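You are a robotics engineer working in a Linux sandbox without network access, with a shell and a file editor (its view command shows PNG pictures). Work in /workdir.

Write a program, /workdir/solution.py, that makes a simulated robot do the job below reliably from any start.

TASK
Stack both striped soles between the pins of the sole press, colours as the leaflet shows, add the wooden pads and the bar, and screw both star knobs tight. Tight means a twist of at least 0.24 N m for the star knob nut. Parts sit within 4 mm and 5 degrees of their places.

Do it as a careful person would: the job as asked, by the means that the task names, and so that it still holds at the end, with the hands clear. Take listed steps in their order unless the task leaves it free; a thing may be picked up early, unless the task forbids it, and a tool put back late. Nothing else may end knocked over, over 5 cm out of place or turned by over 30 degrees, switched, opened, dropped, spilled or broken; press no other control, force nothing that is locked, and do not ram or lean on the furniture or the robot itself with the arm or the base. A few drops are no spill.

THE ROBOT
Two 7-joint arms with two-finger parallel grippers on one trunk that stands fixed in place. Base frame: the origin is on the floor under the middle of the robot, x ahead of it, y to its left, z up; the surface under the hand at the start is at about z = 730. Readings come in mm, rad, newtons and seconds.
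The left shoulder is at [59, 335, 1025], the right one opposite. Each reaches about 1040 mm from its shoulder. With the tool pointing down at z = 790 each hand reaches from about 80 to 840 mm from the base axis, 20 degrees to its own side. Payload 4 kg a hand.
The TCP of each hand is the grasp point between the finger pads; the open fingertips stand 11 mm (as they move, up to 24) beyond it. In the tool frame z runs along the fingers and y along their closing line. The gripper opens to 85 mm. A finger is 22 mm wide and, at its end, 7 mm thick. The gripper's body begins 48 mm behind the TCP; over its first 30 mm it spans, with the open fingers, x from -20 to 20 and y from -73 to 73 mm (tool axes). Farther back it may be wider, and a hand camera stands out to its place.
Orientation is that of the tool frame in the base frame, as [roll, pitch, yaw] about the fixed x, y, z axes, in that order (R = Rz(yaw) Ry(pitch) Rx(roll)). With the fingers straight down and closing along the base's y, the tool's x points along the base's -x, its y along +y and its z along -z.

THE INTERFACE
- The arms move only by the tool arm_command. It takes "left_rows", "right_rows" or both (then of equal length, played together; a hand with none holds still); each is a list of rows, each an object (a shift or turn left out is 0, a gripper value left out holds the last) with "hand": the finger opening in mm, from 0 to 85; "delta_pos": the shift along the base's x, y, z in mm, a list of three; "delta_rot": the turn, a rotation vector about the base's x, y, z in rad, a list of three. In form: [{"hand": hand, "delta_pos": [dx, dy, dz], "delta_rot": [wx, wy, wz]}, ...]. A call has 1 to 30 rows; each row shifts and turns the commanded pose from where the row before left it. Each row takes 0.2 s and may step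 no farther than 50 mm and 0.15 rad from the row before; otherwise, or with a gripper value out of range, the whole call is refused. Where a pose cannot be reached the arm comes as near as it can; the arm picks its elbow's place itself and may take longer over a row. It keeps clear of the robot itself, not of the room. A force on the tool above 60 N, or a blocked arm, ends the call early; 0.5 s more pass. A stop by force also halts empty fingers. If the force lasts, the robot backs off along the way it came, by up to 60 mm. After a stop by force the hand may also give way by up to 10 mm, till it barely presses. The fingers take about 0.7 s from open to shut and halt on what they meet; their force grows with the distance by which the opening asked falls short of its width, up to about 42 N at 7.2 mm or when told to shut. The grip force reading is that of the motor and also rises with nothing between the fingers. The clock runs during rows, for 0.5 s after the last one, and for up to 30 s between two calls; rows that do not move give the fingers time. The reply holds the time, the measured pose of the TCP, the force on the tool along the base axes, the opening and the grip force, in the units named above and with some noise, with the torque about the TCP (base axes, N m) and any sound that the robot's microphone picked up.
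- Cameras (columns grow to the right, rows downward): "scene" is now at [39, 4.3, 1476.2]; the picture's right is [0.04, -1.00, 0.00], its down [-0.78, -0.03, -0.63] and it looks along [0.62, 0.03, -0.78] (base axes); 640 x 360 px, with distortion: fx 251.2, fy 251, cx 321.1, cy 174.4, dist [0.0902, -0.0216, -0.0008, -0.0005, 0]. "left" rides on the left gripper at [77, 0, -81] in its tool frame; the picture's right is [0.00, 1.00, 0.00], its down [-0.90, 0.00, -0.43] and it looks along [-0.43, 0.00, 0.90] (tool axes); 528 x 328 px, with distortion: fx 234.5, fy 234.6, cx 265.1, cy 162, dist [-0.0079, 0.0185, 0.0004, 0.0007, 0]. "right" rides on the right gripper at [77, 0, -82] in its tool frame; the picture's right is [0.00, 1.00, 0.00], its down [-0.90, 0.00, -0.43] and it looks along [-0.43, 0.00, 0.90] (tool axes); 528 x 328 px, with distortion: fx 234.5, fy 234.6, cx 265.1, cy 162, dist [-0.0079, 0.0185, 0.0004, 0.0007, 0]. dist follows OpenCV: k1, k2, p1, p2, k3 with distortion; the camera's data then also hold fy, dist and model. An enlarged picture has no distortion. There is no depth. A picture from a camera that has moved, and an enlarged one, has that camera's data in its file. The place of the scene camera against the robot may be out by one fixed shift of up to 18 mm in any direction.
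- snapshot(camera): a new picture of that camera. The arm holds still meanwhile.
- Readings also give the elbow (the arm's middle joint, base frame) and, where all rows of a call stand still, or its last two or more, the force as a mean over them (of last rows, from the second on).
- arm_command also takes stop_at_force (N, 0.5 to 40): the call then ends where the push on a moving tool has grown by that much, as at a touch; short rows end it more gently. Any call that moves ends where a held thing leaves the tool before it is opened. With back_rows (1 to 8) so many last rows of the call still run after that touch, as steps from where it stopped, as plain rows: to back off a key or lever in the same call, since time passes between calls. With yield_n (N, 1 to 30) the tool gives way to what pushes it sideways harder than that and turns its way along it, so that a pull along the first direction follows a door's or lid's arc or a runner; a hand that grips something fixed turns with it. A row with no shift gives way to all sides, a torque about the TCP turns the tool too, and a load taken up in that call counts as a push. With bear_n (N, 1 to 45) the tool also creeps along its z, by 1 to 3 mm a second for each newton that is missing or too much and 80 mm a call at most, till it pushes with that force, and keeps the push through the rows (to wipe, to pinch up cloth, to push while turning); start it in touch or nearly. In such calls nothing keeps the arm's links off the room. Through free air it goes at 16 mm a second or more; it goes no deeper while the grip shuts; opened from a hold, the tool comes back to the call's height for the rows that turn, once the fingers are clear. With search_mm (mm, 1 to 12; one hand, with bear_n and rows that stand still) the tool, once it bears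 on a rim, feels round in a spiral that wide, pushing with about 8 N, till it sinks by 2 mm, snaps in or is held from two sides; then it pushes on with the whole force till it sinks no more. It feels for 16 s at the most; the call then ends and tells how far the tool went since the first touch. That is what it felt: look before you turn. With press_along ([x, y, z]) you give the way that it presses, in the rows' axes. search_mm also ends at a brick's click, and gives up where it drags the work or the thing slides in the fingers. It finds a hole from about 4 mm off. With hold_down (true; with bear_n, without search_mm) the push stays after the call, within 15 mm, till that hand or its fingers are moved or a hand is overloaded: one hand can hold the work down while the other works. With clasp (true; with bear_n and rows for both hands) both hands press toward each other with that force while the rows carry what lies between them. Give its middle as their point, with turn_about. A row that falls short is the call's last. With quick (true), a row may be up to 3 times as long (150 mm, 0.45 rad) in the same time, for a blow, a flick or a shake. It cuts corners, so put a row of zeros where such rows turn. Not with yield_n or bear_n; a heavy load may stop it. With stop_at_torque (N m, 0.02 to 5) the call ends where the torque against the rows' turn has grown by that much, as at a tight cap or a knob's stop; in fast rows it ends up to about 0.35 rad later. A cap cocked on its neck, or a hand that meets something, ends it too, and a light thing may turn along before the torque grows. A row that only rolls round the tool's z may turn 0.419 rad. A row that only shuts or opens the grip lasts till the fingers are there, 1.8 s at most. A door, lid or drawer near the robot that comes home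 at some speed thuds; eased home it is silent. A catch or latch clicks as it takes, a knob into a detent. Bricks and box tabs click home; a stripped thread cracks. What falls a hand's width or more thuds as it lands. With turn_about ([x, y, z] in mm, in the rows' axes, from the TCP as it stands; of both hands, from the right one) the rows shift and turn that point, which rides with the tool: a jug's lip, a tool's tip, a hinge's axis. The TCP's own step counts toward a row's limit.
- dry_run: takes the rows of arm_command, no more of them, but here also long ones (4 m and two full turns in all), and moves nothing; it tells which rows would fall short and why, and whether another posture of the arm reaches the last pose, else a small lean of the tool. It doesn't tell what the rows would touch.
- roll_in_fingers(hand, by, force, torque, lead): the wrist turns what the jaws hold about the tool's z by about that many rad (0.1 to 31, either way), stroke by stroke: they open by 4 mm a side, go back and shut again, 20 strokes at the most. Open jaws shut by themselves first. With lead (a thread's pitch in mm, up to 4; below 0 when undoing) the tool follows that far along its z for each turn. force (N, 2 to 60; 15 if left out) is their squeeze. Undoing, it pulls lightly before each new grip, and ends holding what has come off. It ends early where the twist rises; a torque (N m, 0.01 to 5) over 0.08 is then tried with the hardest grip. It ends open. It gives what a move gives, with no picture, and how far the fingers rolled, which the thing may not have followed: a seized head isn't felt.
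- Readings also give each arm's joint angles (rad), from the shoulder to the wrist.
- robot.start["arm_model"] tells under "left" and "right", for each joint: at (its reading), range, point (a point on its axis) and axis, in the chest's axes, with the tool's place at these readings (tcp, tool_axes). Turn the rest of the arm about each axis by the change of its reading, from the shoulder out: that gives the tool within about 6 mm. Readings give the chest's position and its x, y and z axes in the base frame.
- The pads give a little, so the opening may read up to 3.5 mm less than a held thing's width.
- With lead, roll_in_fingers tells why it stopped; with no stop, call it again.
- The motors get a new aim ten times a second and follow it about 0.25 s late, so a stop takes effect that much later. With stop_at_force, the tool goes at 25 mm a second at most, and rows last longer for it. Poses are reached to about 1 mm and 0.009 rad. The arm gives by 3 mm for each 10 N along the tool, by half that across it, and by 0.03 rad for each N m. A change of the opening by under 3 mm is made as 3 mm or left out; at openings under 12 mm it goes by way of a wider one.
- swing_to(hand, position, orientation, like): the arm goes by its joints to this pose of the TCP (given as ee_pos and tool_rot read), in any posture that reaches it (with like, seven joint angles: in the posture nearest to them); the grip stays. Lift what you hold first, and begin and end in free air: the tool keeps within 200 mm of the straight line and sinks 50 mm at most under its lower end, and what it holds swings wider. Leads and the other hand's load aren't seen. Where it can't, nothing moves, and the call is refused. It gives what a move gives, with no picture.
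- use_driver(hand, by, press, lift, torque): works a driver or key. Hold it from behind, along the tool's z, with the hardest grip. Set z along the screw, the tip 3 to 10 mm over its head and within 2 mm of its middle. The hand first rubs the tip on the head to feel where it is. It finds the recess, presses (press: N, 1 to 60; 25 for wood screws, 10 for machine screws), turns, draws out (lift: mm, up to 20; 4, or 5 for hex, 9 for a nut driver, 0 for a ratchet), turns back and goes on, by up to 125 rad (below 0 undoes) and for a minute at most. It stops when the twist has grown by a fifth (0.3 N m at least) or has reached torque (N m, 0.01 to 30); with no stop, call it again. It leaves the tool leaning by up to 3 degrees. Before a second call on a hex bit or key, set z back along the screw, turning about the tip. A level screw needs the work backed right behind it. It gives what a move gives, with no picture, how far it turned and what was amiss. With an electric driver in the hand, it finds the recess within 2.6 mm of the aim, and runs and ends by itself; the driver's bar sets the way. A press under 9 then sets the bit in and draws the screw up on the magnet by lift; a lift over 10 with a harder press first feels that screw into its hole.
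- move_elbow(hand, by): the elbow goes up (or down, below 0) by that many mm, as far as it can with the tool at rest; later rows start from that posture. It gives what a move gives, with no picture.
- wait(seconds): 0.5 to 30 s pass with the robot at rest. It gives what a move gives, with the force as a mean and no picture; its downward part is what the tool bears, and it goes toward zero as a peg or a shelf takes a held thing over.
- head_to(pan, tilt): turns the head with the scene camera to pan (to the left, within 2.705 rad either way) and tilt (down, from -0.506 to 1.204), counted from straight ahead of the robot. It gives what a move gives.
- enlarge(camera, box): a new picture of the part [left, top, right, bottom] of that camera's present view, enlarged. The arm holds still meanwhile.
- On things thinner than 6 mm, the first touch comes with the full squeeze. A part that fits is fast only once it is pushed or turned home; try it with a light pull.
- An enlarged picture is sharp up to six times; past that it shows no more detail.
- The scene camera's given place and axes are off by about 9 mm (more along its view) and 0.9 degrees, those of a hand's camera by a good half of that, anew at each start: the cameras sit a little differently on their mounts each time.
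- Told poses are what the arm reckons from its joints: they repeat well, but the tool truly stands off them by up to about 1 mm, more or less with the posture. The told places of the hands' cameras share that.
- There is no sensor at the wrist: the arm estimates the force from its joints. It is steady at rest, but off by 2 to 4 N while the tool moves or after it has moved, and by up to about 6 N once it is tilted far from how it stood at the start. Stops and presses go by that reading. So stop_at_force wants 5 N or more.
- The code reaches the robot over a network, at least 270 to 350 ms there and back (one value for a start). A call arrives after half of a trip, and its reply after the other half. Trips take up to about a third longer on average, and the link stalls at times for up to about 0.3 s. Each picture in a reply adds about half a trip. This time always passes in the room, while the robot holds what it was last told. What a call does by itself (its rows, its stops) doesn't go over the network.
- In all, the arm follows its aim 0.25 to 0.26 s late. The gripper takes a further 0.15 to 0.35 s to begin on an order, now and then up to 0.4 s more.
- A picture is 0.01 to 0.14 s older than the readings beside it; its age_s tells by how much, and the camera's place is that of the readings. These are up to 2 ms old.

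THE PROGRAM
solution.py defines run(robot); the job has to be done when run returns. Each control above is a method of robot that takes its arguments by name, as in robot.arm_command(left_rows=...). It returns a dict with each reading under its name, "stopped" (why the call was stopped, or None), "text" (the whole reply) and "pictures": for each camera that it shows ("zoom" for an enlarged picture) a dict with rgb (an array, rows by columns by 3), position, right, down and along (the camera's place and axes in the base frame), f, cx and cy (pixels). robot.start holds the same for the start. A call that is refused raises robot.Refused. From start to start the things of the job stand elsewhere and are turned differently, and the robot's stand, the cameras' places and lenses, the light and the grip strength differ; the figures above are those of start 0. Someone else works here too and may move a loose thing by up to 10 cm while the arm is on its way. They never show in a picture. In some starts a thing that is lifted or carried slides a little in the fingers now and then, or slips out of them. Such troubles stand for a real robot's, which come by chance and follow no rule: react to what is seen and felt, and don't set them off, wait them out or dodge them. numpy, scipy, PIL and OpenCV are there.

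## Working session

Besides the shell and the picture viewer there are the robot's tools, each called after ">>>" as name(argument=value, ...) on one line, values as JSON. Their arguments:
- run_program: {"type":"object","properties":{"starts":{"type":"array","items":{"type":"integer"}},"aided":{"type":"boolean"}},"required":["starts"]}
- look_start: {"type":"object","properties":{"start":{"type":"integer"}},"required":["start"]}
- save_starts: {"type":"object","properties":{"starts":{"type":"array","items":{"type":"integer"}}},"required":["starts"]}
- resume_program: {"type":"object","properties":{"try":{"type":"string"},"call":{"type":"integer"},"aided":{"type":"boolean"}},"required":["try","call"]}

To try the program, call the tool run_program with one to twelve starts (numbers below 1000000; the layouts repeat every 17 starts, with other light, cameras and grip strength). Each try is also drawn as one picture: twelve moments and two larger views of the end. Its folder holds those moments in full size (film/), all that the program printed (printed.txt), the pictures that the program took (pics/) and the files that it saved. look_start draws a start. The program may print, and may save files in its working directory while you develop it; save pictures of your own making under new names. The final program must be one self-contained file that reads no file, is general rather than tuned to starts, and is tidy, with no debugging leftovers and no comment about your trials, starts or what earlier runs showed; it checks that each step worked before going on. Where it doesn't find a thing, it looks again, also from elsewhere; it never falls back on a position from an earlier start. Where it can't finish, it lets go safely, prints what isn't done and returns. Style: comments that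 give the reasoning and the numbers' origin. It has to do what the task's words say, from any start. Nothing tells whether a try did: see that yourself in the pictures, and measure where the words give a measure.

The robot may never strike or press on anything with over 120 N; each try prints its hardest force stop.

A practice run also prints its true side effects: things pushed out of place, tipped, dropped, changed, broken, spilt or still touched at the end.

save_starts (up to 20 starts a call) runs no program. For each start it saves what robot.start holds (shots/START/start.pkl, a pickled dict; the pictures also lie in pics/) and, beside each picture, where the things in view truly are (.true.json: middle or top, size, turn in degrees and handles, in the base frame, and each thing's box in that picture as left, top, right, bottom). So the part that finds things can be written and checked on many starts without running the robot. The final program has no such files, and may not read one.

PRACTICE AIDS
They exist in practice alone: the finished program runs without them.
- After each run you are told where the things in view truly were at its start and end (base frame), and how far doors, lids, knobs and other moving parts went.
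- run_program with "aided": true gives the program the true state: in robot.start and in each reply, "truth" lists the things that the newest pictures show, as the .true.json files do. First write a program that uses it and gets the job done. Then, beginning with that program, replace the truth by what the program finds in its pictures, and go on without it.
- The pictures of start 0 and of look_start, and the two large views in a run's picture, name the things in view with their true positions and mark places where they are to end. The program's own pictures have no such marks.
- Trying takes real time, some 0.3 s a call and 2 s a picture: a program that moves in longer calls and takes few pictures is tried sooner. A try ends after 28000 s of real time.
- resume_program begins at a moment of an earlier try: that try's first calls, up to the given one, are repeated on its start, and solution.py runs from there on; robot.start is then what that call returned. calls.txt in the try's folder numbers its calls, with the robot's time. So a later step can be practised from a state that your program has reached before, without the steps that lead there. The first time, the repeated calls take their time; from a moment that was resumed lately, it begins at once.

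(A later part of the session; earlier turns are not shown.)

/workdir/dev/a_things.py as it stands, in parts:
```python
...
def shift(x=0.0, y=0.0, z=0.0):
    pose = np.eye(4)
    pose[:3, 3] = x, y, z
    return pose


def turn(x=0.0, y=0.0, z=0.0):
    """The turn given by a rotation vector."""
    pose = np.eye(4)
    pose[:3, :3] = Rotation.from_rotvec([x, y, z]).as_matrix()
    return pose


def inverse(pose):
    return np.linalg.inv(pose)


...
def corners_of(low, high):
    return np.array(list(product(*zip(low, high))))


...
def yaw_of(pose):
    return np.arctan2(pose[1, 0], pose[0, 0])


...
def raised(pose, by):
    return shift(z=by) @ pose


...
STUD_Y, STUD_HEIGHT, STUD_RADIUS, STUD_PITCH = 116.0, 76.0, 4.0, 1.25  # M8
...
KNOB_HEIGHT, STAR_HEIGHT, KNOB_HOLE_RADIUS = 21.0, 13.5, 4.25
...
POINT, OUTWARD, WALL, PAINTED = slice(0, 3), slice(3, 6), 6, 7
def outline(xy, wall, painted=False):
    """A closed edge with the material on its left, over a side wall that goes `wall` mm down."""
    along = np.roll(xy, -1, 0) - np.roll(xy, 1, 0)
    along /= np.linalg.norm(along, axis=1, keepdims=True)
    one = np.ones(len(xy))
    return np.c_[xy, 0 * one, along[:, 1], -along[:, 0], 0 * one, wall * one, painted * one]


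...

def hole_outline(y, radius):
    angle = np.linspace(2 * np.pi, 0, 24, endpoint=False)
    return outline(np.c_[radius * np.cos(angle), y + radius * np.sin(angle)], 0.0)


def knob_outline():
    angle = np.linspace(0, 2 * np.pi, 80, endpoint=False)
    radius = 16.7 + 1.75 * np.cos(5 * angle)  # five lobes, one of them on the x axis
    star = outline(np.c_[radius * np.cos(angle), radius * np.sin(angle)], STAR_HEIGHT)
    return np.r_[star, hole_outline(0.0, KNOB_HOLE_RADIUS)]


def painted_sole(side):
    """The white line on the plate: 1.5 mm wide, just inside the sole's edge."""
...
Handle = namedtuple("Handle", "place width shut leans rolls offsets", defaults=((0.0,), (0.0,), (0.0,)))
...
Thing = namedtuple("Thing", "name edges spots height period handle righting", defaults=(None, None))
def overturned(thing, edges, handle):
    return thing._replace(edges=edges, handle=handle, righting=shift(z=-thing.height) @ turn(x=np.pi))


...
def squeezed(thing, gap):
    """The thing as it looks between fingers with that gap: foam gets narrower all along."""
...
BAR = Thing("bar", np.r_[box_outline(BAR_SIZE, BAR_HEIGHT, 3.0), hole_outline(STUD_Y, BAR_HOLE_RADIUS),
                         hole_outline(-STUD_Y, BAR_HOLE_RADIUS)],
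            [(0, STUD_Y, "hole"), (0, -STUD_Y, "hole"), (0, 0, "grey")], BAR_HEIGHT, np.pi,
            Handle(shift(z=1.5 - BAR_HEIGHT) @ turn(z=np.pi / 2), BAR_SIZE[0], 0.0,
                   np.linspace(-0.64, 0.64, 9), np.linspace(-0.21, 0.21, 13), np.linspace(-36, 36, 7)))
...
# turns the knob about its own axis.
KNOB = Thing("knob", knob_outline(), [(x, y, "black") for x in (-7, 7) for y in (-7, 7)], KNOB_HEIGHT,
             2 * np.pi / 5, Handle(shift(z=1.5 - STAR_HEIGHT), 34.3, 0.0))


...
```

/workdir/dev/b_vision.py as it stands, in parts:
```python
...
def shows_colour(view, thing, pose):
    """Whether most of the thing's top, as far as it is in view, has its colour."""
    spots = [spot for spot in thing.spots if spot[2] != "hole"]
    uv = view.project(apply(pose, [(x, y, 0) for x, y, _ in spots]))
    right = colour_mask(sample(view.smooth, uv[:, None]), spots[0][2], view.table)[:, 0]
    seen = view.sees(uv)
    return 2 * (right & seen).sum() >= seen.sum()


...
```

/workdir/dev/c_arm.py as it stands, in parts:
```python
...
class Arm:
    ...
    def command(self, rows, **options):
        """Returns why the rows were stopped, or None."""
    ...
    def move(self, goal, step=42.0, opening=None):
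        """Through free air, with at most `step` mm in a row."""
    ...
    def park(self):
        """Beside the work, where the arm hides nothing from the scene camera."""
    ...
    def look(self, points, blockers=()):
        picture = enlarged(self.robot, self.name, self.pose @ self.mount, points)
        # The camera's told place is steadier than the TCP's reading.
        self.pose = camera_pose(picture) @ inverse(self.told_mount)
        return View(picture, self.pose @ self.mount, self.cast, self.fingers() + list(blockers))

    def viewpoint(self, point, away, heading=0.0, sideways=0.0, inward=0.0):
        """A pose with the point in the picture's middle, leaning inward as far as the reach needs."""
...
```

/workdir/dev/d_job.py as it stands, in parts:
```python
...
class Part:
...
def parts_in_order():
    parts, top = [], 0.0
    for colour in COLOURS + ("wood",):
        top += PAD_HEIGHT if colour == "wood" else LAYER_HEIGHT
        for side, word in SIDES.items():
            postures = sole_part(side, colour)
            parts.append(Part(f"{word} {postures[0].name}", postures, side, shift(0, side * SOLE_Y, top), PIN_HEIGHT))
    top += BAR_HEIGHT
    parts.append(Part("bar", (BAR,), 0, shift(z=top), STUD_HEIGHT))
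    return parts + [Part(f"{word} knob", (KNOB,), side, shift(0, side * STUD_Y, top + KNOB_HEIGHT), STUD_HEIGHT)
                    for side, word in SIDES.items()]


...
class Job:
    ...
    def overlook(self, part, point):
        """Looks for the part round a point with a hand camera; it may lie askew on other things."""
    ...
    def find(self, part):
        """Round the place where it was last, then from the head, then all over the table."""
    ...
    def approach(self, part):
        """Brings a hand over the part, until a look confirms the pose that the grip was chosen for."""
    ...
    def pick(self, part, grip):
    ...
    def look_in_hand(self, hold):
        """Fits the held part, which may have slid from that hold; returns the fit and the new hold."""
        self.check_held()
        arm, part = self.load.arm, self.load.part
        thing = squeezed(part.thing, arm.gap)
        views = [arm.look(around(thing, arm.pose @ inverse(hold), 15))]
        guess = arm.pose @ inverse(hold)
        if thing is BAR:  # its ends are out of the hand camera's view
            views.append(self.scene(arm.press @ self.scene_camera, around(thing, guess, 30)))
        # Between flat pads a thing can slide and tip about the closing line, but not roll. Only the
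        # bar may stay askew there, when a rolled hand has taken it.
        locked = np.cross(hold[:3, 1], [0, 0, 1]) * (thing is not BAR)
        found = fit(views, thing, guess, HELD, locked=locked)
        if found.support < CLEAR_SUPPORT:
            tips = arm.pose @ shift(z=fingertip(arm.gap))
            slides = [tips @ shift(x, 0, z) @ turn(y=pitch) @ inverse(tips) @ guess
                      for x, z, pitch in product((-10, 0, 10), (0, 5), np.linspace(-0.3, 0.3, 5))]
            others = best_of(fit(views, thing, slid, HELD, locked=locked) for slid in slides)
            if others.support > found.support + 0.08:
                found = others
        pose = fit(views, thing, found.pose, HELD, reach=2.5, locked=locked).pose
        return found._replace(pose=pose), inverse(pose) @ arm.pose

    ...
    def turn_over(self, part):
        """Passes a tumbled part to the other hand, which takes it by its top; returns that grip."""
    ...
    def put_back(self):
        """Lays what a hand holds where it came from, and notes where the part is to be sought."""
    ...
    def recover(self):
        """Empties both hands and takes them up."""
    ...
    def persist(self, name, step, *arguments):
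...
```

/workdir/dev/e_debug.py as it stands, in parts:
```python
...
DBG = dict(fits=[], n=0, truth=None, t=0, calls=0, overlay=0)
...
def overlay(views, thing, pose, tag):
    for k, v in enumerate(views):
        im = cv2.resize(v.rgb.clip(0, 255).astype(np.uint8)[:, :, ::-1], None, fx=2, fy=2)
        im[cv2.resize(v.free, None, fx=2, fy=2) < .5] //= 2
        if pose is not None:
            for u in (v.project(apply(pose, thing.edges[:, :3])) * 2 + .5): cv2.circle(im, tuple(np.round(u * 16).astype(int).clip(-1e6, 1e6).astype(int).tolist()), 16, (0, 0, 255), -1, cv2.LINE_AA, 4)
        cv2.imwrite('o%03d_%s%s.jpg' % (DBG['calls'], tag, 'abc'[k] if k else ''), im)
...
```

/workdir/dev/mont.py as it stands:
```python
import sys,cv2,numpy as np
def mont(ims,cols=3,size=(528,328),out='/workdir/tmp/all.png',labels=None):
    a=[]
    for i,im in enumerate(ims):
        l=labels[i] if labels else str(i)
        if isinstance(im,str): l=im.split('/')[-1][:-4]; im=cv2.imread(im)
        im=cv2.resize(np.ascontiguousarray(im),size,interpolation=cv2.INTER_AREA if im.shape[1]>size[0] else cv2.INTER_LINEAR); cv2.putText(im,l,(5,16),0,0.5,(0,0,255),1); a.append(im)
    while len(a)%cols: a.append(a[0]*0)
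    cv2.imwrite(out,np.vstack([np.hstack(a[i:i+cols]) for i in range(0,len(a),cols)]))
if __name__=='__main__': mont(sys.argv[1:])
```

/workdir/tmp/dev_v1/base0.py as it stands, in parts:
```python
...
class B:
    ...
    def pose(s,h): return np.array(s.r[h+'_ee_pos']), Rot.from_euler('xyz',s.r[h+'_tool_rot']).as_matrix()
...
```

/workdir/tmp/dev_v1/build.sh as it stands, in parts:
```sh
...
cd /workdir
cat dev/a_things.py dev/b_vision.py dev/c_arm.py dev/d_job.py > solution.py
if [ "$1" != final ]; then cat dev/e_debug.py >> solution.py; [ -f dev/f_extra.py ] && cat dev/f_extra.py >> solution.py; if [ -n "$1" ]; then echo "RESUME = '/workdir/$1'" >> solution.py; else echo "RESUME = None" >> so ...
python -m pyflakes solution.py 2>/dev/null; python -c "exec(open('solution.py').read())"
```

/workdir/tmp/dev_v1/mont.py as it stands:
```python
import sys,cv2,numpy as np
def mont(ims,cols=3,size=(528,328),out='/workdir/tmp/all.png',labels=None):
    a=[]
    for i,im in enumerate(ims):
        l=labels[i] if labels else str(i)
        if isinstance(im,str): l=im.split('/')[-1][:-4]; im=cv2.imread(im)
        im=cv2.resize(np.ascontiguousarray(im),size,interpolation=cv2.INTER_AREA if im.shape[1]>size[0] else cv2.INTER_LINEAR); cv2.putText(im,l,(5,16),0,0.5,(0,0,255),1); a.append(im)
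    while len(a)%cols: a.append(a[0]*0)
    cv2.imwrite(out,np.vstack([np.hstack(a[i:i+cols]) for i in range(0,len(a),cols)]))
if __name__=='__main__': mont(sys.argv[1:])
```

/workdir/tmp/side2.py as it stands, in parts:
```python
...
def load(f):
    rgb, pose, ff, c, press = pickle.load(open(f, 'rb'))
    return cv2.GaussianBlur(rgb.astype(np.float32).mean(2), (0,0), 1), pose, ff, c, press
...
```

View /workdir/tmp/all.png

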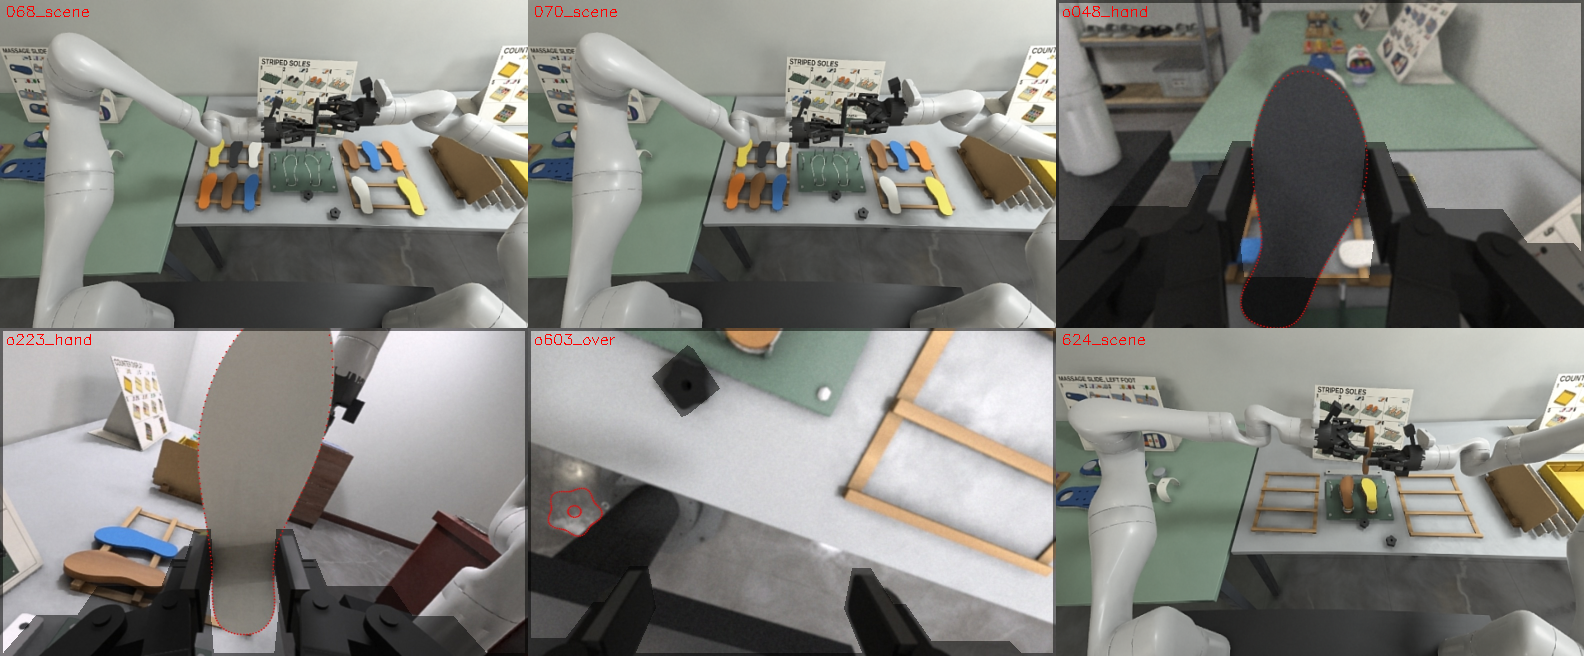

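```bash
cd /workdir && for s in 7 41 1; do echo "# $s"; grep -A2 -E "^   G .* 85 " runs/034_start$s/printed.txt | grep -E " hand " | sed -E 's/.*hand (left|right) ([a-z]+).*hold (\[[^]]*\]) (\[[^]]*\]) gap ([0-9.]+) f ([0-9.]+).*/\1 \2 \3 \4 \5 \6/' | awk 'NR%2==1' | tr '\n' ';'; echo; done
python - <<'E'
def sub(f, a, b, n=1):
    s=open(f).read(); assert s.count(a)>=1, (f,a); assert n==0 or s.count(a)==n,(f,a,s.count(a)); open(f,'w').write(s.replace(a,b))
A,B,C,D,E_=['dev/'+x for x in('a_things.py','b_vision.py','c_arm.py','d_job.py','e_debug.py')]
sub(B,'''    spots = [spot for spot in thing.spots if spot[2] != "hole"]
''','''    spots = [spot for spot in thing.spots if spot[2] != "hole"]
    if not spots:
        return True
''')
sub(D,"thing = squeezed(part.thing, arm.gap)\n","thing = squeezed(part.thing, arm.gap)._replace(spots=[])  # on edge, white is shaded to grey\n")
sub(D,"if thing is BAR:  # its ends","if part.thing is BAR:  # its ends")
sub(D,"* (thing is not BAR)","* (part.thing is not BAR)")
sub(A,'''def hole_outline(y, radius):
    angle = np.linspace(2 * np.pi, 0, 24, endpoint=False)
    return outline(np.c_[radius * np.cos(angle), y + radius * np.sin(angle)], 0.0)


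def knob_outline():
    angle = np.linspace(0, 2 * np.pi, 80, endpoint=False)
    radius = 16.7 + 1.75 * np.cos(5 * angle)  # five lobes, one of them on the x axis
    star = outline(np.c_[radius * np.cos(angle), radius * np.sin(angle)], STAR_HEIGHT)
    return np.r_[star, hole_outline(0.0, KNOB_HOLE_RADIUS)]
''','''def hole_outline(y, radius):
    angle = np.linspace(2 * np.pi, 0, 24, endpoint=False)
    return outline(np.c_[radius * np.cos(angle), y + radius * np.sin(angle)], 0.0)


def knob_outline(depth):
    """The star, with its upper face so far below the mouth of the hole."""
    angle = np.linspace(0, 2 * np.pi, 80, endpoint=False)
    radius = 16.7 + 1.75 * np.cos(5 * angle)  # five lobes, one of them on the x axis
    star = outline(np.c_[radius * np.cos(angle), radius * np.sin(angle)], STAR_HEIGHT)
    star[:, POINT] -= [0, 0, depth]
    return np.r_[star, hole_outline(0.0, KNOB_HOLE_RADIUS)]
''')
sub(A,'''KNOB = Thing("knob", knob_outline(), [(x, y, "black") for x in (-7, 7) for y in (-7, 7)], KNOB_HEIGHT,
             2 * np.pi / 5, Handle(shift(z=1.5 - STAR_HEIGHT), 34.3, 0.0))
''','''KNOB = Thing("knob", knob_outline(0.0), [(x, y, "black") for x in (-7, 7) for y in (-7, 7)], KNOB_HEIGHT,
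             2 * np.pi / 5, Handle(shift(z=1.5 - STAR_HEIGHT), 34.3, 0.0))
# The hand that takes it over has room only crosswise to this grip.
OVERTURNED_KNOB = overturned(KNOB, knob_outline(KNOB_HEIGHT - STAR_HEIGHT),
                             KNOB.handle._replace(place=shift(z=2.5 - KNOB_HEIGHT) @ turn(z=np.pi / 2)))
''')
sub(D,'''    return parts + [Part(f"{word} knob", (KNOB,), side, shift(0, side * STUD_Y, top + KNOB_HEIGHT), STUD_HEIGHT)
''','''    top += KNOB_HEIGHT
    return parts + [Part(f"{word} knob", (KNOB, OVERTURNED_KNOB), side, shift(0, side * STUD_Y, top), STUD_HEIGHT)
''')
E
cat > dev/f_extra.py <<'E'

def truth_of(job, part):
    job.robot.snapshot(camera='scene')
    ts = [t for t in DBG['truth'] if part.thing.name in t['name']]
    others = [p.pose for p in job.parts if p.thing.name == part.thing.name and p is not part]
    ts = [t for t in ts if all(np.linalg.norm(np.array(t['centre'][:2]) - o[:2, 3]) > 6 for o in others)]
    return ts[0] if ts else None
def drop(job, part, n):
    for k in range(n):
        try:
            if part.lost: job.find(part)
            grip = job.approach(part); job.pick(part, grip); arm = grip.arm
            if part.thing is KNOB: arm.move(shift(job.press[0, 3] - 135 - arm.pose[0, 3], 0, 0) @ arm.pose)
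            part.pose = arm.pose @ inverse(grip.hold)
            arm.grip(arm.gap + 6); job.load = None; arm.command([{}] * 5)
            job.recover(); arm.park(); t = truth_of(job, part)
            print('DROP', part.name, part.pose[:3, 3], t and (t['centre'], t.get('yaw'), t.get('tilt')))
            part.lost = True
            if t is None or t['centre'][2] < 700: return
            job.overlook(part, np.array(t['centre']))
            if 30 < t['tilt'] < 150 or (part.thing is KNOB and t['tilt'] > 30): pictures(job, part, np.array(t['centre']), 'drop'); part.lost = False; part.pose = shift(*t['centre']); return
        except Setback as e: print('drop test', e); job.recover()
def pictures(job, part, point, tag):
    arm = job.arms[0 if point[1] > 0 else 1]; job.park(but=arm)
    for k, (away, heading, side) in enumerate(((270, 0, 0), (170, 0, 0), (170, 1.5, 0.4))):
        arm.move(arm.viewpoint(point, away, heading, side), opening=85)
        v = arm.look(point + corners_of((-50, -50, -10), (50, 50, 10)))
        pickle.dump(dict(views=[(v.rgb.astype(np.float16), v.pose, v.f, v.centre, v.free > .5)], name=part.name, truth=DBG['truth'], press=arm.press), open('k%03d_%s.pkl' % (DBG['calls'], tag), 'wb'))
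        overlay([v], part.thing, None, tag)
def do(self):
    self.persist("press", self.find_press)
    self.persist("survey", self.survey, self.parts)
    left, right = self.parts[-2:]
    drop(self, left, 5); drop(self, self.parts[12], 3)
    # make an overturned knob
    part = right; home = None
    try:
        grip = self.approach(part); home = part.pose; self.pick(part, grip)
        part.thing = KNOB._replace(righting=shift(z=-21) @ turn(x=np.pi) @ turn(z=np.pi / 2)); keep = part.postures
        part.postures = (OVERTURNED_KNOB._replace(righting=None, handle=KNOB.handle._replace(place=shift(z=-18.5))),)
        try: self.turn_over(part)
        except Setback as e: print('turn', e)
        part.postures = keep
        self.load = self.load._replace(home=shift(self.press[0, 3] - 135, home[1, 3], home[2, 3]) @ turn(z=yaw_of(self.load.home)))
        arm = self.load.arm; arm.move(raised(self.load.home, 110) @ self.load.hold)
        self.put_back(); self.recover(); self.park(); part.thing = KNOB; part.lost = True
        t = truth_of(self, part); print('LAID', t)
        pictures(self, part, np.array(t['centre']), 'over')
        self.persist(part.name, self.put_in, part); self.recover(); self.park(); print('SET', truth_of(self, part))
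    except Setback as e: print('test', e)
Job.do = do
E
dev/build.sh && echo ok
```

```text
# 7
left black [-22.5   3.9  16.3] [-0.1, 1.87, 4.15] 32.0 9.5;right black [-22.3  -3.   13.5] [0.22, 4.97, -4.84] 30.0 5.4;left white [-21.9   3.5  14.1] [-0.05, 3.79, 4.3] 30.5 8.0;
# 41
left black [-20.7   3.3  17.2] [-0.02, 1.67, 4.13] 31.5 12.9;right black [-24.   -3.1  14.4] [0.27, 2.34, -4.26] 30.9 10.3;left white [-21.4   3.3  15.7] [-0.11, 1.61, 4.28] 31.2 10.5;right white [-25.1  -3.1  14. ] [0.33, 1.59, -3.18] 31.2 12.1;left blue [-25.5   3.3  15.7] [0.0, 0.97, 3.83] 31.2 11.4;right blue [-23.9  -3.1  13.3] [0.2, 1.92, -3.82] 31.2 12.7;left yellow [-21.5   3.5  16. ] [0.29, 0.62, 2.11] 31.5 13.6;right yellow [-24.3  -3.   13. ] [0.29, 2.27, -4.22] 31.2 12.4;left pad [-23.8   3.2  13.2] [0.35, 1.08, 4.04] 39.6 32.6;right pad [-25.9  -3.    8.7] [0.17, -0.22, -3.7] 39.6 32.4;
# 1
left black [-22.6   3.6  16.9] [-0.36, -0.05, 4.29] 31.7 12.8;right black [-22.1  -3.3  15.9] [-0.25, 2.02, -4.64] 31.3 13.5;left orange [-24.4   3.5  14.8] [-0.1, 1.69, 4.62] 31.3 12.6;right orange [-23.2  -3.5  11.7] [0.36, 1.78, -4.76] 31.3 13.0;left white [-24.5   3.4  15. ] [0.12, 2.09, 3.81] 31.3 14.0;
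ok
```

>>> run_program(starts=[7,10,3,9], aided=true)

```text
start 7: the program ran to its end; ended at 314 s after 132 calls; force stops 0; side effects: none; picture: runs/035_start7/film.png
truly, at the start (base frame, mm): black sole layer middle [633.0, 175.0, 745.0], turned 88.0 degrees; orange sole layer middle [456.0, 269.0, 745.0], turned 88.0 degrees; white sole layer middle [629.0, 87.0, 745.0], turned 88.0 degrees; blue sole layer middle [450.0, 93.0, 745.0], turned 88.0 degrees; yellow sole layer middle [636.0, 263.0, 745.0], turned 88.0 degrees; pressure pad middle [453.0, 181.0, 749.0], turned 88.0 degrees; black sole layer middle [441.0, -429.0, 745.0], turned -90.0 degrees; orange sole layer middle [620.0, -518.0, 745.0], turned -90.0 degrees; white sole layer middle [441.0, -341.0, 745.0], turned -90.0 degrees; blue sole layer middle [621.0, -430.0, 745.0], turned -90.0 degrees; yellow sole layer middle [440.0, -517.0, 745.0], turned -90.0 degrees; pressure pad middle [621.0, -342.0, 749.0], turned -90.0 degrees; press bar middle [683.0, -113.0, 737.0], turned -92.0 degrees; star knob nut middle [368.0, -224.0, 740.0], turned -84.0 degrees; star knob nut middle [436.0, -134.0, 740.0], turned 39.0 degrees; slatted rest middle [531.0, -430.0, 736.0], turned -90.0 degrees
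truly, at the end (base frame, mm): 
-70.1]
      reach [ 435.7 -133.2  763.4] [-0.0, 0.0, 2.7] aside 0.0 room 5.4
  [121 t287] hand right knob^ sup 0.96 n2 [ 507.2 -140.8 1024.2] [83.25, -43.77, 43.76]  | hold [ 0.  -0.3 10.3] [-0.17, 0.82, 35.82] gap 35.2 f 20.9 | seat [-42.1  94.4 202.2]
turn it lies out of reach
LAID None
Traceback (most recent call last):
  File "solution.py", line 1519, in run
    _run(spy)
    ~~~~^^^^^
  File "solution.py", line 1380, in run
    job.do()
    ~~~~~~^^
  File "solution.py", line 1573, in do
    pictures(self, part, np.array(t['centre']), 'over')
                                  ~^^^^^^^^^^
TypeError: 'NoneType' object is not subscriptable

FINAL []
                                                                                                                                                                                                       
                                                                                                                                                                                                       
                                                                                                                                                                                                       
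                                                                                                                                                                                                       
                                                                                                                                                                                                       
                                                                                                                                                                                                       
                                                                                                                                                                                                       
                                                                                                                                                                                                       
                                                                                                                                                                                                       
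END calls 132 t 313.1 cpu 32.042156901

start 10: the program ran to its end; ended at 416 s after 181 calls; force stops 0; side effects: none; picture: runs/035_start10/film.png
truly, at the start (base frame, mm): black sole layer middle [728.0, 305.0, 745.0], turned 87.0 degrees; orange sole layer middle [553.0, 404.0, 745.0], turned 87.0 degrees; white sole layer middle [723.0, 217.0, 745.0], turned 87.0 degrees; blue sole layer middle [543.0, 228.0, 745.0], turned 87.0 degrees; yellow sole layer middle [733.0, 393.0, 745.0], turned 87.0 degrees; pressure pad middle [548.0, 316.0, 749.0], turned 87.0 degrees; black sole layer middle [561.0, -352.0, 745.0], turned -77.0 degrees; orange sole layer middle [756.0, -396.0, 745.0], turned -77.0 degrees; white sole layer middle [541.0, -266.0, 745.0], turned -77.0 degrees; blue sole layer middle [736.0, -311.0, 745.0], turned -77.0 degrees; yellow sole layer middle [581.0, -437.0, 745.0], turned -77.0 degrees; pressure pad middle [716.0, -225.0, 749.0], turned -77.0 degrees; press bar middle [796.0, -10.0, 737.0], turned -91.0 degrees; star knob nut middle [469.0, 33.0, 740.0], turned -165.0 degrees; star knob nut middle [484.0, -45.0, 740.0], turned 69.0 degrees; slatted rest middle [638.0, 311.0, 736.0], turned -93.0 degrees
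truly, at the end (base frame, mm): black sole layer middle [728.0, 305.0, 745.0], turned 87.0 degrees; orange sole layer middle [553.0, 404.0, 745.0], turned 87.0 degrees; white sole layer middle [723.0, 217.0, 745.0], turned 87.0 degrees; blue sole layer middle [543.0, 228.0, 745.0], turned 87.0 degrees; yellow sole layer middle [733.0, 393.0, 745.0], turned 87.0 degrees; pressure pad middle [548.0, 316.0, 749.0], turned 87.0 degrees; black sole layer middle [561.0, -352.0, 745.0], turned -77.0 degrees; orange sole layer middle [756.0, -396.0, 745.0], turned -77.0 degrees; white sole layer middle [541.0, -266.0, 745.0], turned -77.0 degrees; blue sole layer middle [736.0, -311.0, 745.0], turned -77.0 degrees; yellow sole layer middle [581.0, -437.0, 745.0], turned -77.0 degrees; pressure pad middle [716.0, -225.0, 749.0], turned -77.0 degrees; press bar middle [800.0, -8.0, 743.0], turned -101.0 degrees; star knob nut middle [514.0, 23.0, 740.0], turned -115.0 degrees; star knob nut middle [650.0, -136.0, 817.0], turned 75.0 degrees; header card middle [645.0, -608.0, 805.0], turned 0.0 degrees
305.0, 745.0], 87.0, 180), ('orange', [553.0, 404.0, 745.0], 87.0, 180), ('white', [723.0, 217.0, 745.0], 87.0, 180), ('blue', [543.0, 228.0, 745.0], 87.0, 180), ('yellow', [733.0, 393.0, 745.0], 87.0, 180), ('pressure', [548.0, 316.0, 749.0], 87.0, 180), ('black', [561.0, -352.0, 745.0], -77.0, 0), ('orange', [756.0, -396.0, 745.0], -77.0, 0), ('white', [541.0, -266.0, 745.0], -77.0, 0), ('blue', [736.0, -311.0, 745.0], -77.0, 0), ('yellow', [581.0, -437.0, 745.0], -77.0, 0), ('pressure', [716.0, -225.0, 749.0], -77.0, 0), ('press', [800.0, -8.0, 743.0], -101.0, 90), ('star', [514.0, 23.0, 740.0], -115.0, 0), ('star', [650.0, -136.0, 817.0], 75.0, 0)]
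                                                                                                                                                                                                       
                                                                                                                                                                                                       
                                                                                                                                                                                                       
                                                                                                                                                                                                       
                                                                                                                                                                                                       
                                                                                                                                                                                                       
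                                                                                                                                                                                                       
                                                                                                                                                                                                       
                                                                                                                                                                                                       
END calls 181 t 414.9 cpu 42.412279306

start 3: the program ran to its end; ended at 470 s after 204 calls; force stops 0; side effects: none; picture: runs/035_start3/film.png
truly, at the start (base frame, mm): black sole layer middle [666.0, 221.0, 745.0], turned 84.0 degrees; orange sole layer middle [496.0, 327.0, 745.0], turned 84.0 degrees; white sole layer middle [657.0, 133.0, 745.0], turned 84.0 degrees; blue sole layer middle [478.0, 151.0, 745.0], turned 84.0 degrees; yellow sole layer middle [675.0, 308.0, 745.0], turned 84.0 degrees; pressure pad middle [487.0, 239.0, 749.0], turned 84.0 degrees; black sole layer middle [493.0, -410.0, 745.0], turned -83.0 degrees; orange sole layer middle [682.0, -475.0, 745.0], turned -83.0 degrees; white sole layer middle [482.0, -322.0, 745.0], turned -83.0 degrees; blue sole layer middle [672.0, -388.0, 745.0], turned -83.0 degrees; yellow sole layer middle [504.0, -497.0, 745.0], turned -83.0 degrees; pressure pad middle [661.0, -300.0, 749.0], turned -83.0 degrees; press bar middle [704.0, -69.0, 737.0], turned -94.0 degrees; star knob nut middle [423.0, -32.0, 740.0], turned 17.0 degrees; star knob nut middle [394.0, -151.0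, 740.0], turned 153.0 degrees; slatted rest middle [583.0, -399.0, 736.0], turned -83.0 degrees
truly, at the end (base frame, mm): black sole layer middle [666.0, 221.0, 745.0], turned 84.0 degrees; orange sole layer middle [496.0, 327.0, 745.0], turned 84.0 degrees; white sole layer middle [657.0, 133.0, 745.0], turned 84.0 degrees; blue sole layer middle [478.0, 151.0, 745.0], turned 84.0 degrees; yellow sole layer middle [675.0, 308.0, 745.0], turned 84.0 degrees; pressure pad middle [487.0, 239.0, 749.0], turned 84.0 degrees; black sole layer middle [493.0, -410.0, 745.0], turned -83.0 degrees; orange sole layer middle [682.0, -475.0, 745.0], turned -83.0 degrees; white sole layer middle [482.0, -322.0, 745.0], turned -83.0 degrees; blue sole layer middle [672.0, -388.0, 745.0], turned -83.0 degrees; yellow sole layer middle [504.0, -497.0, 745.0], turned -83.0 degrees; pressure pad middle [661.0, -300.0, 749.0], turned -83.0 degrees; press bar middle [722.0, -72.0, 737.0], turned -98.0 degrees; star knob nut middle [550.0, -186.0, 817.0], turned -2.0 degrees; star knob nut middle [437.0, -93.0, 740.0], turned -164.0 degrees; header card middle [545.0, -658.0, 805.0], turned 0.0 degrees
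1.0, 745.0], 84.0, 180), ('orange', [496.0, 327.0, 745.0], 84.0, 180), ('white', [657.0, 133.0, 745.0], 84.0, 180), ('blue', [478.0, 151.0, 745.0], 84.0, 180), ('yellow', [675.0, 308.0, 745.0], 84.0, 180), ('pressure', [487.0, 239.0, 749.0], 84.0, 180), ('black', [493.0, -410.0, 745.0], -83.0, 0), ('orange', [682.0, -475.0, 745.0], -83.0, 0), ('white', [482.0, -322.0, 745.0], -83.0, 0), ('blue', [672.0, -388.0, 745.0], -83.0, 0), ('yellow', [504.0, -497.0, 745.0], -83.0, 0), ('pressure', [661.0, -300.0, 749.0], -83.0, 0), ('press', [722.0, -72.0, 737.0], -98.0, 0), ('star', [550.0, -186.0, 817.0], -2.0, 0), ('star', [437.0, -93.0, 740.0], -164.0, 180)]
                                                                                                                                                                                                       
                                                                                                                                                                                                       
                                                                                                                                                                                                       
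                                                                                                                                                                                                       
                                                                                                                                                                                                       
                                                                                                                                                                                                       
                                                                                                                                                                                                       
                                                                                                                                                                                                       
                                                                                                                                                                                                       
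END calls 204 t 468.9 cpu 37.836232145

start 9: the program ran to its end; ended at 457 s after 208 calls; force stops 0; side effects: none; picture: runs/035_start9/film.png
truly, at the start (base frame, mm): black sole layer middle [696.0, 195.0, 745.0], turned 85.0 degrees; orange sole layer middle [525.0, 299.0, 745.0], turned 85.0 degrees; white sole layer middle [688.0, 107.0, 745.0], turned 85.0 degrees; blue sole layer middle [509.0, 124.0, 745.0], turned 85.0 degrees; yellow sole layer middle [704.0, 282.0, 745.0], turned 85.0 degrees; pressure pad middle [517.0, 211.0, 749.0], turned 85.0 degrees; black sole layer middle [519.0, -439.0, 745.0], turned -79.0 degrees; orange sole layer middle [712.0, -492.0, 745.0], turned -79.0 degrees; white sole layer middle [502.0, -352.0, 745.0], turned -79.0 degrees; blue sole layer middle [695.0, -405.0, 745.0], turned -79.0 degrees; yellow sole layer middle [535.0, -525.0, 745.0], turned -79.0 degrees; pressure pad middle [679.0, -319.0, 749.0], turned -79.0 degrees; press bar middle [718.0, -98.0, 737.0], turned -94.0 degrees; star knob nut middle [470.0, -152.0, 740.0], turned 98.0 degrees; star knob nut middle [455.0, -39.0, 740.0], turned 55.0 degrees; slatted rest middle [607.0, 203.0, 736.0], turned -95.0 degrees
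truly, at the end (base frame, mm): black sole layer middle [696.0, 195.0, 745.0], turned 85.0 degrees; orange sole layer middle [525.0, 299.0, 745.0], turned 85.0 degrees; white sole layer middle [688.0, 107.0, 745.0], turned 85.0 degrees; blue sole layer middle [509.0, 124.0, 745.0], turned 85.0 degrees; yellow sole layer middle [704.0, 282.0, 745.0], turned 85.0 degrees; pressure pad middle [517.0, 211.0, 749.0], turned 85.0 degrees; black sole layer middle [519.0, -439.0, 745.0], turned -79.0 degrees; orange sole layer middle [712.0, -492.0, 745.0], turned -79.0 degrees; white sole layer middle [502.0, -352.0, 745.0], turned -79.0 degrees; blue sole layer middle [695.0, -405.0, 745.0], turned -79.0 degrees; yellow sole layer middle [535.0, -525.0, 745.0], turned -79.0 degrees; pressure pad middle [679.0, -319.0, 749.0], turned -79.0 degrees; press bar middle [730.0, -100.0, 737.0], turned -93.0 degrees; star knob nut middle [463.0, -156.0, 740.0], turned 54.0 degrees; star knob nut middle [600.0, -236.0, 817.0], turned 0.0 degrees; slatted rest middle [607.0, -422.0, 736.0], turned -79.0 degrees
 195.0, 745.0], 85.0, 180), ('orange', [525.0, 299.0, 745.0], 85.0, 180), ('white', [688.0, 107.0, 745.0], 85.0, 180), ('blue', [509.0, 124.0, 745.0], 85.0, 180), ('yellow', [704.0, 282.0, 745.0], 85.0, 180), ('pressure', [517.0, 211.0, 749.0], 85.0, 180), ('black', [519.0, -439.0, 745.0], -79.0, 0), ('orange', [712.0, -492.0, 745.0], -79.0, 0), ('white', [502.0, -352.0, 745.0], -79.0, 0), ('blue', [695.0, -405.0, 745.0], -79.0, 0), ('yellow', [535.0, -525.0, 745.0], -79.0, 0), ('pressure', [679.0, -319.0, 749.0], -79.0, 0), ('press', [730.0, -100.0, 737.0], -93.0, 0), ('star', [463.0, -156.0, 740.0], 54.0, 0), ('star', [600.0, -236.0, 817.0], 0.0, 0)]
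                                                                                                                                                                                                       
                                                                                                                                                                                                       
                                                                                                                                                                                                       
                                                                                                                                                                                                       
                                                                                                                                                                                                       
                                                                                                                                                                                                       
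                                                                                                                                                                                                       
                                                                                                                                                                                                       
                                                                                                                                                                                                       
END calls 208 t 456.2 cpu 38.384361029
```

```bash
cd /workdir && for s in 7 10 3 9; do echo "### $s"; grep -E "^The|^Stopped|DROP|STOP|OVERLOOK|keeps|FAILED|LAID|SET|^turn|^test|^drop" runs/035_start$s/printed.txt | cut -c1-190 | grep -v "OVERLOOK.*bar"; done; echo; sed -n '/^LAID/,$p' runs/035_start10/printed.txt | grep -vE "^ *$|^FINAL" | cut -c1-220 | head -24
```

```text
### 7
DROP left knob [ 414.4 -224.2  856.3] ([410.0, -227.0, 740.0], -89.0, 0)
OVERLOOK [53] left knob [0.87, 0.8] [ 410. -227.  740.] sup 0.87 n8 [ 410.  -226.6  753. ] [0.2, -2.68, -17.05] err [0.5 0.4 2.5] true yaw -89.0 tilt 0 cpu 0.2
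DROP left knob [ 414.4 -227.6  857.7] ([414.0, -228.0, 740.0], -94.0, 0)
OVERLOOK [69] left knob [0.86, 0.8] [ 414. -228.  740.] sup 0.86 n8 [ 413.1 -226.8  750.9] [1.3, -1.25, -22.58] err [-0.7  1.4  0.4] true yaw -94.0 tilt 0 cpu 0.2
DROP left knob [ 414.4 -227.   858. ] ([414.0, -228.0, 740.0], -99.0, 0)
OVERLOOK [85] left knob [0.9, 0.82] [ 414. -228.  740.] sup 0.90 n8 [ 414.6 -227.4  753.7] [0.96, -3.59, -27.3] err [1.3 0.6 3.2] true yaw -99.0 tilt 0 cpu 0.2
DROP left knob [ 414.3 -228.3  857.3] None
DROP bar [ 683.1 -112.6  851.4] None
turn it lies out of reach
LAID None
### 10
DROP left knob [514.4  32.3 857.3] ([509.0, 24.0, 740.0], -141.0, 0)
OVERLOOK [51] left knob [1.0, 0.88] [509.  24. 740.] sup 1.00 n8 [508.3  23.6 750.9] [-2.03, -3.77, 2.75] err [ 0.  -0.8  0.4] true yaw -141.0 tilt 0 cpu 0.2
DROP left knob [514.4  23.5 857.2] ([514.0, 23.0, 740.0], -129.0, 0)
OVERLOOK [66] left knob [1.0, 0.87] [514.  23. 740.] sup 1.00 n8 [513.5  23.4 748.8] [-0.69, -0.74, 16.02] err [-0.3  0.2 -1.7] true yaw -129.0 tilt 0 cpu 0.2
DROP left knob [514.4  22.1 856.9] ([515.0, 22.0, 740.0], -114.0, 0)
OVERLOOK [81] left knob [1.0, 0.89] [515.  22. 740.] sup 1.00 n8 [514.1  21.7 750.5] [1.34, -3.96, -42.68] err [-0.1 -0.4 -0. ] true yaw -114.0 tilt 0 cpu 0.2
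DROP left knob [514.4  21.4 857.2] ([516.0, 23.0, 740.0], -127.0, 0)
OVERLOOK [96] left knob [1.0, 0.81] [516.  23. 740.] sup 1.00 n8 [514.7  23.2 749.6] [-1.07, -3.53, 16.97] err [-0.7  0.1 -0.9] true yaw -127.0 tilt 0 cpu 0.2
DROP left knob [514.4  23.  857.4] ([514.0, 23.0, 740.0], -115.0, 0)
OVERLOOK [111] left knob [1.0, 0.89] [514.  23. 740.] sup 1.00 n8 [513.1  22.9 749.1] [-0.14, -4.39, 28.79] err [-0.2  0.1 -1.4] true yaw -115.0 tilt 0 cpu 0.2
DROP bar [796.   -9.2 852. ] ([800.0, -8.0, 743.0], -101.0, 90)
turn it lies out of reach
LAID {'name': 'star knob nut', 'centre': [512.0, -45.0, 740.0], 'size': [35.0, 35.0, 21.0], 'yaw': 68.0, 'tilt': 0, 'foot_top_z': [730.0, 751.0]}
OVERLOOK [159] right knob [1.0, 0.86] [514.4 -44.3 752.5] sup 1.00 n8 [512.9 -43.9 752.7] [1.52, -3.26, -3.31] err [1.5 1.4 2.2] true yaw 68.0 tilt 0 cpu 0.2
   STOP call 172 arm_command stopped in row 7 (right hand): the force on the tool changed by as much as was asked; the commanded pose now lies on the row's line, as far along as the tool got
SET {'name': 'star knob nut', 'centre': [650.0, -136.0, 817.0], 'size': [35.0, 35.0, 21.0], 'yaw': 75.0, 'tilt': 0, 'foot_top_z': [807.0, 828.0]}
### 3
DROP left knob [ 414.5 -151.7  858. ] ([414.0, -152.0, 740.0], 153.0, 0)
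OVERLOOK [51] left knob [1.0, 0.81] [ 414. -152.  740.] sup 1.00 n8 [ 413.6 -152.8  749.7] [-1.13, 0.64, 9.33] err [-0.5 -1.  -0.8] true yaw 153.0 tilt 0 cpu 0.2
DROP left knob [ 414.5 -152.   858.9] ([414.0, -152.0, 740.0], 153.0, 0)
OVERLOOK [67] left knob [1.0, 0.87] [ 414. -152.  740.] sup 1.00 n8 [ 413.4 -153.1  749.9] [0.18, -1.76, 9.75] err [-0.3 -1.1 -0.6] true yaw 153.0 tilt 0 cpu 0.2
DROP left knob [ 414.5 -153.2  857.5] ([415.0, -154.0, 740.0], 153.0, 0)
OVERLOOK [83] left knob [0.98, 0.79] [ 415. -154.  740.] sup 0.98 n8 [ 415.1 -154.9  750.6] [0.94, 0.07, 8.67] err [ 0.1 -0.7  0.1] true yaw 153.0 tilt 0 cpu 0.2
DROP left knob [ 414.5 -154.6  857.6] ([433.0, -95.0, 740.0], -163.0, 180)
OVERLOOK [99] left knob^ [0.82, 1.0] [433. -95. 740.] sup 1.00 n8 [433.3 -95.3 751. ] [-0.98, -0.09, -18.9] err [ 0.3 -0.4  0.5] true yaw -163.0 tilt 180 cpu 0.2
DROP left knob [434.  -96.6 857.3] ([437.0, -93.0, 740.0], -164.0, 180)
OVERLOOK [113] left knob^ [0.81, 0.99] [437. -93. 740.] sup 0.99 n8 [435.5 -93.9 747.7] [-0.48, 0.38, -20.45] err [-1.6 -1.  -2.8] true yaw -164.0 tilt 180 cpu 0.2
DROP bar [704.5 -68.7 850.5] ([705.0, -69.0, 737.0], -93.0, 0)
DROP bar [704.9 -69.3 851.1] ([702.0, -69.0, 737.0], -94.0, 0)
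DROP bar [702.8 -68.2 851.4] ([722.0, -72.0, 737.0], -98.0, 0)
turn it lies out of reach
LAID {'name': 'star knob nut', 'centre': [413.0, -31.0, 740.0], 'size': [35.0, 35.0, 21.0], 'yaw': 17.0, 'tilt': 0, 'foot_top_z': [730.0, 751.0]}
OVERLOOK [183] right knob [0.98, 0.8] [414.5 -32.3 753.2] sup 0.98 n8 [412.9 -31.8 749.6] [-0.71, -1.47, 17.91] err [ 0.2 -0.9 -0.8] true yaw 17.0 tilt 0 cpu 0.2
SET {'name': 'star knob nut', 'centre': [550.0, -186.0, 817.0], 'size': [35.0, 35.0, 21.0], 'yaw': -2.0, 'tilt': 0, 'foot_top_z': [807.0, 828.0]}
### 9
DROP left knob [ 465.  -152.   857.2] ([474.0, -147.0, 740.0], 93.0, 0)
OVERLOOK [52] left knob [0.95, 0.9] [ 474. -147.  740.] sup 0.95 n8 [ 474.3 -147.2  751.2] [1.16, -1.27, 20.86] err [0.5 0.  0.7] true yaw 93.0 tilt 0 cpu 0.2
DROP left knob [ 464.9 -146.8  856.3] ([464.0, -146.0, 740.0], 84.0, 0)
OVERLOOK [68] left knob [1.0, 0.93] [ 464. -146.  740.] sup 1.00 n8 [ 464.3 -147.   750.7] [-0.24, -1.92, 12.37] err [ 0.6 -1.   0.2] true yaw 84.0 tilt 0 cpu 0.2
DROP left knob [ 464.9 -147.2  856.7] ([464.0, -147.0, 740.0], 75.0, 0)
OVERLOOK [84] left knob [0.98, 0.86] [ 464. -147.  740.] sup 0.98 n8 [ 464.8 -146.9  751.4] [-0.31, -2.49, 2.95] err [1.3 0.  0.9] true yaw 75.0 tilt 0 cpu 0.2
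DROP left knob [ 464.9 -147.4  857.5] ([461.0, -149.0, 740.0], 66.0, 0)
OVERLOOK [100] left knob [1.0, 0.88] [ 461. -149.  740.] sup 1.00 n8 [ 462.7 -148.6  754.3] [0.96, -3.94, -5.51] err [2.4 0.6 3.8] true yaw 66.0 tilt 0 cpu 0.2
DROP left knob [ 464.9 -148.4  857.6] ([463.0, -156.0, 740.0], 54.0, 0)
OVERLOOK [116] left knob [0.89, 0.86] [ 463. -156.  740.] sup 0.89 n8 [ 464.2 -155.6  753.2] [0.58, -3.14, -17.82] err [1.7 0.4 2.7] true yaw 54.0 tilt 0 cpu 0.2
DROP bar [722.  -97.7 851. ] ([723.0, -98.0, 737.0], -95.0, 0)
DROP bar [726.  -97.4 851.6] ([729.0, -100.0, 737.0], -93.0, 0)
DROP bar [ 729.6 -100.2  849.5] ([730.0, -100.0, 737.0], -93.0, 0)
turn it lies out of reach
LAID {'name': 'star knob nut', 'centre': [464.0, -41.0, 740.0], 'size': [35.0, 35.0, 21.0], 'yaw': 55.0, 'tilt': 0, 'foot_top_z': [730.0, 751.0]}
OVERLOOK [186] right knob [0.89, 0.81] [464.9 -39.5 753.2] sup 0.89 n8 [464.7 -40.8 751.4] [0.45, -1.01, -17.08] err [0.9 0.2 0.9] true yaw 55.0 tilt 0 cpu 0.2
   STOP call 199 arm_command stopped in row 7 (right hand): the force on the tool changed by as much as was asked; the commanded pose now lies on the row's line, as far along as the tool got
   STOP call 200 arm_command stopped in row 3 (right hand): it sank and bears again, or is held from two sides; the commanded pose is now the measured one
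SET {'name': 'star knob nut', 'centre': [600.0, -236.0, 817.0], 'size': [35.0, 35.0, 21.0], 'yaw': 0.0, 'tilt': 0, 'foot_top_z': [807.0, 828.0]}

LAID {'name': 'star knob nut', 'centre': [512.0, -45.0, 740.0], 'size': [35.0, 35.0, 21.0], 'yaw': 68.0, 'tilt': 0, 'foot_top_z': [730.0, 751.0]}
OVERLOOK [159] right knob [1.0, 0.86] [514.4 -44.3 752.5] sup 1.00 n8 [512.9 -43.9 752.7] [1.52, -3.26, -3.31] err [1.5 1.4 2.2] true yaw 68.0 tilt 0 cpu 0.2
GRIP right knob right hold [-0.   0.  11.4] [-0.0, -0.0, 36.0] roll [0. 0. 0.] cpu 0.0 [0.209, 0.752, -0.639, 1.36, 0.456, 1.175, -0.33]
      free [512.9 -44.  753. ] [1.94, -1.71, -3.77] 1.00
  [161 t366] look right knob sup 1.00 n3 [512.5 -44.2 751.5] [0.0, -0.0, -3.62] err [0.5 0.8 1. ] true yaw 68.0 tilt 0  | seat [-137.3   91.2  -70. ]
      free [513.5 -43.9 753.9] [0.6, -0.78, -3.68] 0.98
  [163 t368] look right knob sup 0.97 n3 [512.3 -44.6 751.5] [-0.0, 0.0, -3.73] err [0.3 0.4 1. ] true yaw 68.0 tilt 0  | seat [-137.4   90.8  -70. ]
      reach [512.3 -44.6 762.9] [-0.0, 0.0, 32.27] aside 0.0 room 5.4
  [169 t382] hand right knob sup 0.96 n2 [ 650.7 -134.6  858.2] [0.31, -0.38, 0.28] err [1.7 0.5 2.7] true yaw 72.0 tilt 0 | hold [-1.2 -0.5  9.8] [-0.44, 0.67, 35.74] gap 35.3 f 23.8 | seat [ 1.   1.  36.8]
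  [171 t384] hand right knob sup 0.92 n2 [ 650.  -135.2  845.5] [0.29, 0.15, 0.45] err [1.9 0.8 3. ] true yaw 72.0 tilt 1 | hold [-1.4 -0.6  9.6] [-0.44, 0.65, 35.57] gap 35.3 f 23.8 | seat [ 0.3  0.4 24. ]
   STOP call 172 arm_command stopped in row 7 (right hand): the force on the tool changed by as much as was asked; the commanded pose now lies on the row's line, as far along as the tool got
   EXTRA call 173 {'the right tool went since the first touch': [1.4, 0.7, -2.4]}
  [175 t406] hand right knob sup 0.96 n2 [ 651.6 -135.3  830.2] [0.37, -0.22, 2.93] err [1.6 0.8 2.7] true yaw 75.0 tilt 0 | hold [-0.2  0.2  7.4] [-0.46, 0.86, 28.71] gap 34.3 f 22.4 | seat [1.9 0.3 8.7]
SET {'name': 'star knob nut', 'centre': [650.0, -136.0, 817.0], 'size': [35.0, 35.0, 21.0], 'yaw': 75.0, 'tilt': 0, 'foot_top_z': [807.0, 828.0]}
Not done: left black layer, right black layer, left orange layer, right orange layer, left white layer, right white layer, left blue layer, right blue layer, left yellow layer, right yellow layer, left pad, right pad, ba
END calls 181 t 414.9 cpu 42.412279306
```

```bash
cd /workdir && ls runs/035_*/k*.pkl | wc -l; python dev/mont.py $(ls runs/035_start10/o*_drop.jpg | head -3) $(ls runs/035_start3/o*_drop.jpg | head -3) $(ls runs/035_start7/o*_drop.jpg | head -3) $(for f in runs/035_start9/k*_over.pkl; do echo ${f/\/k//o} | sed 's/pkl/jpg/'; done)
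```

```text
12ls: cannot access 'runs/035_start3/o*_drop.jpg': No such file or directory
ls: cannot access 'runs/035_start7/o*_drop.jpg': No such file or directory
```

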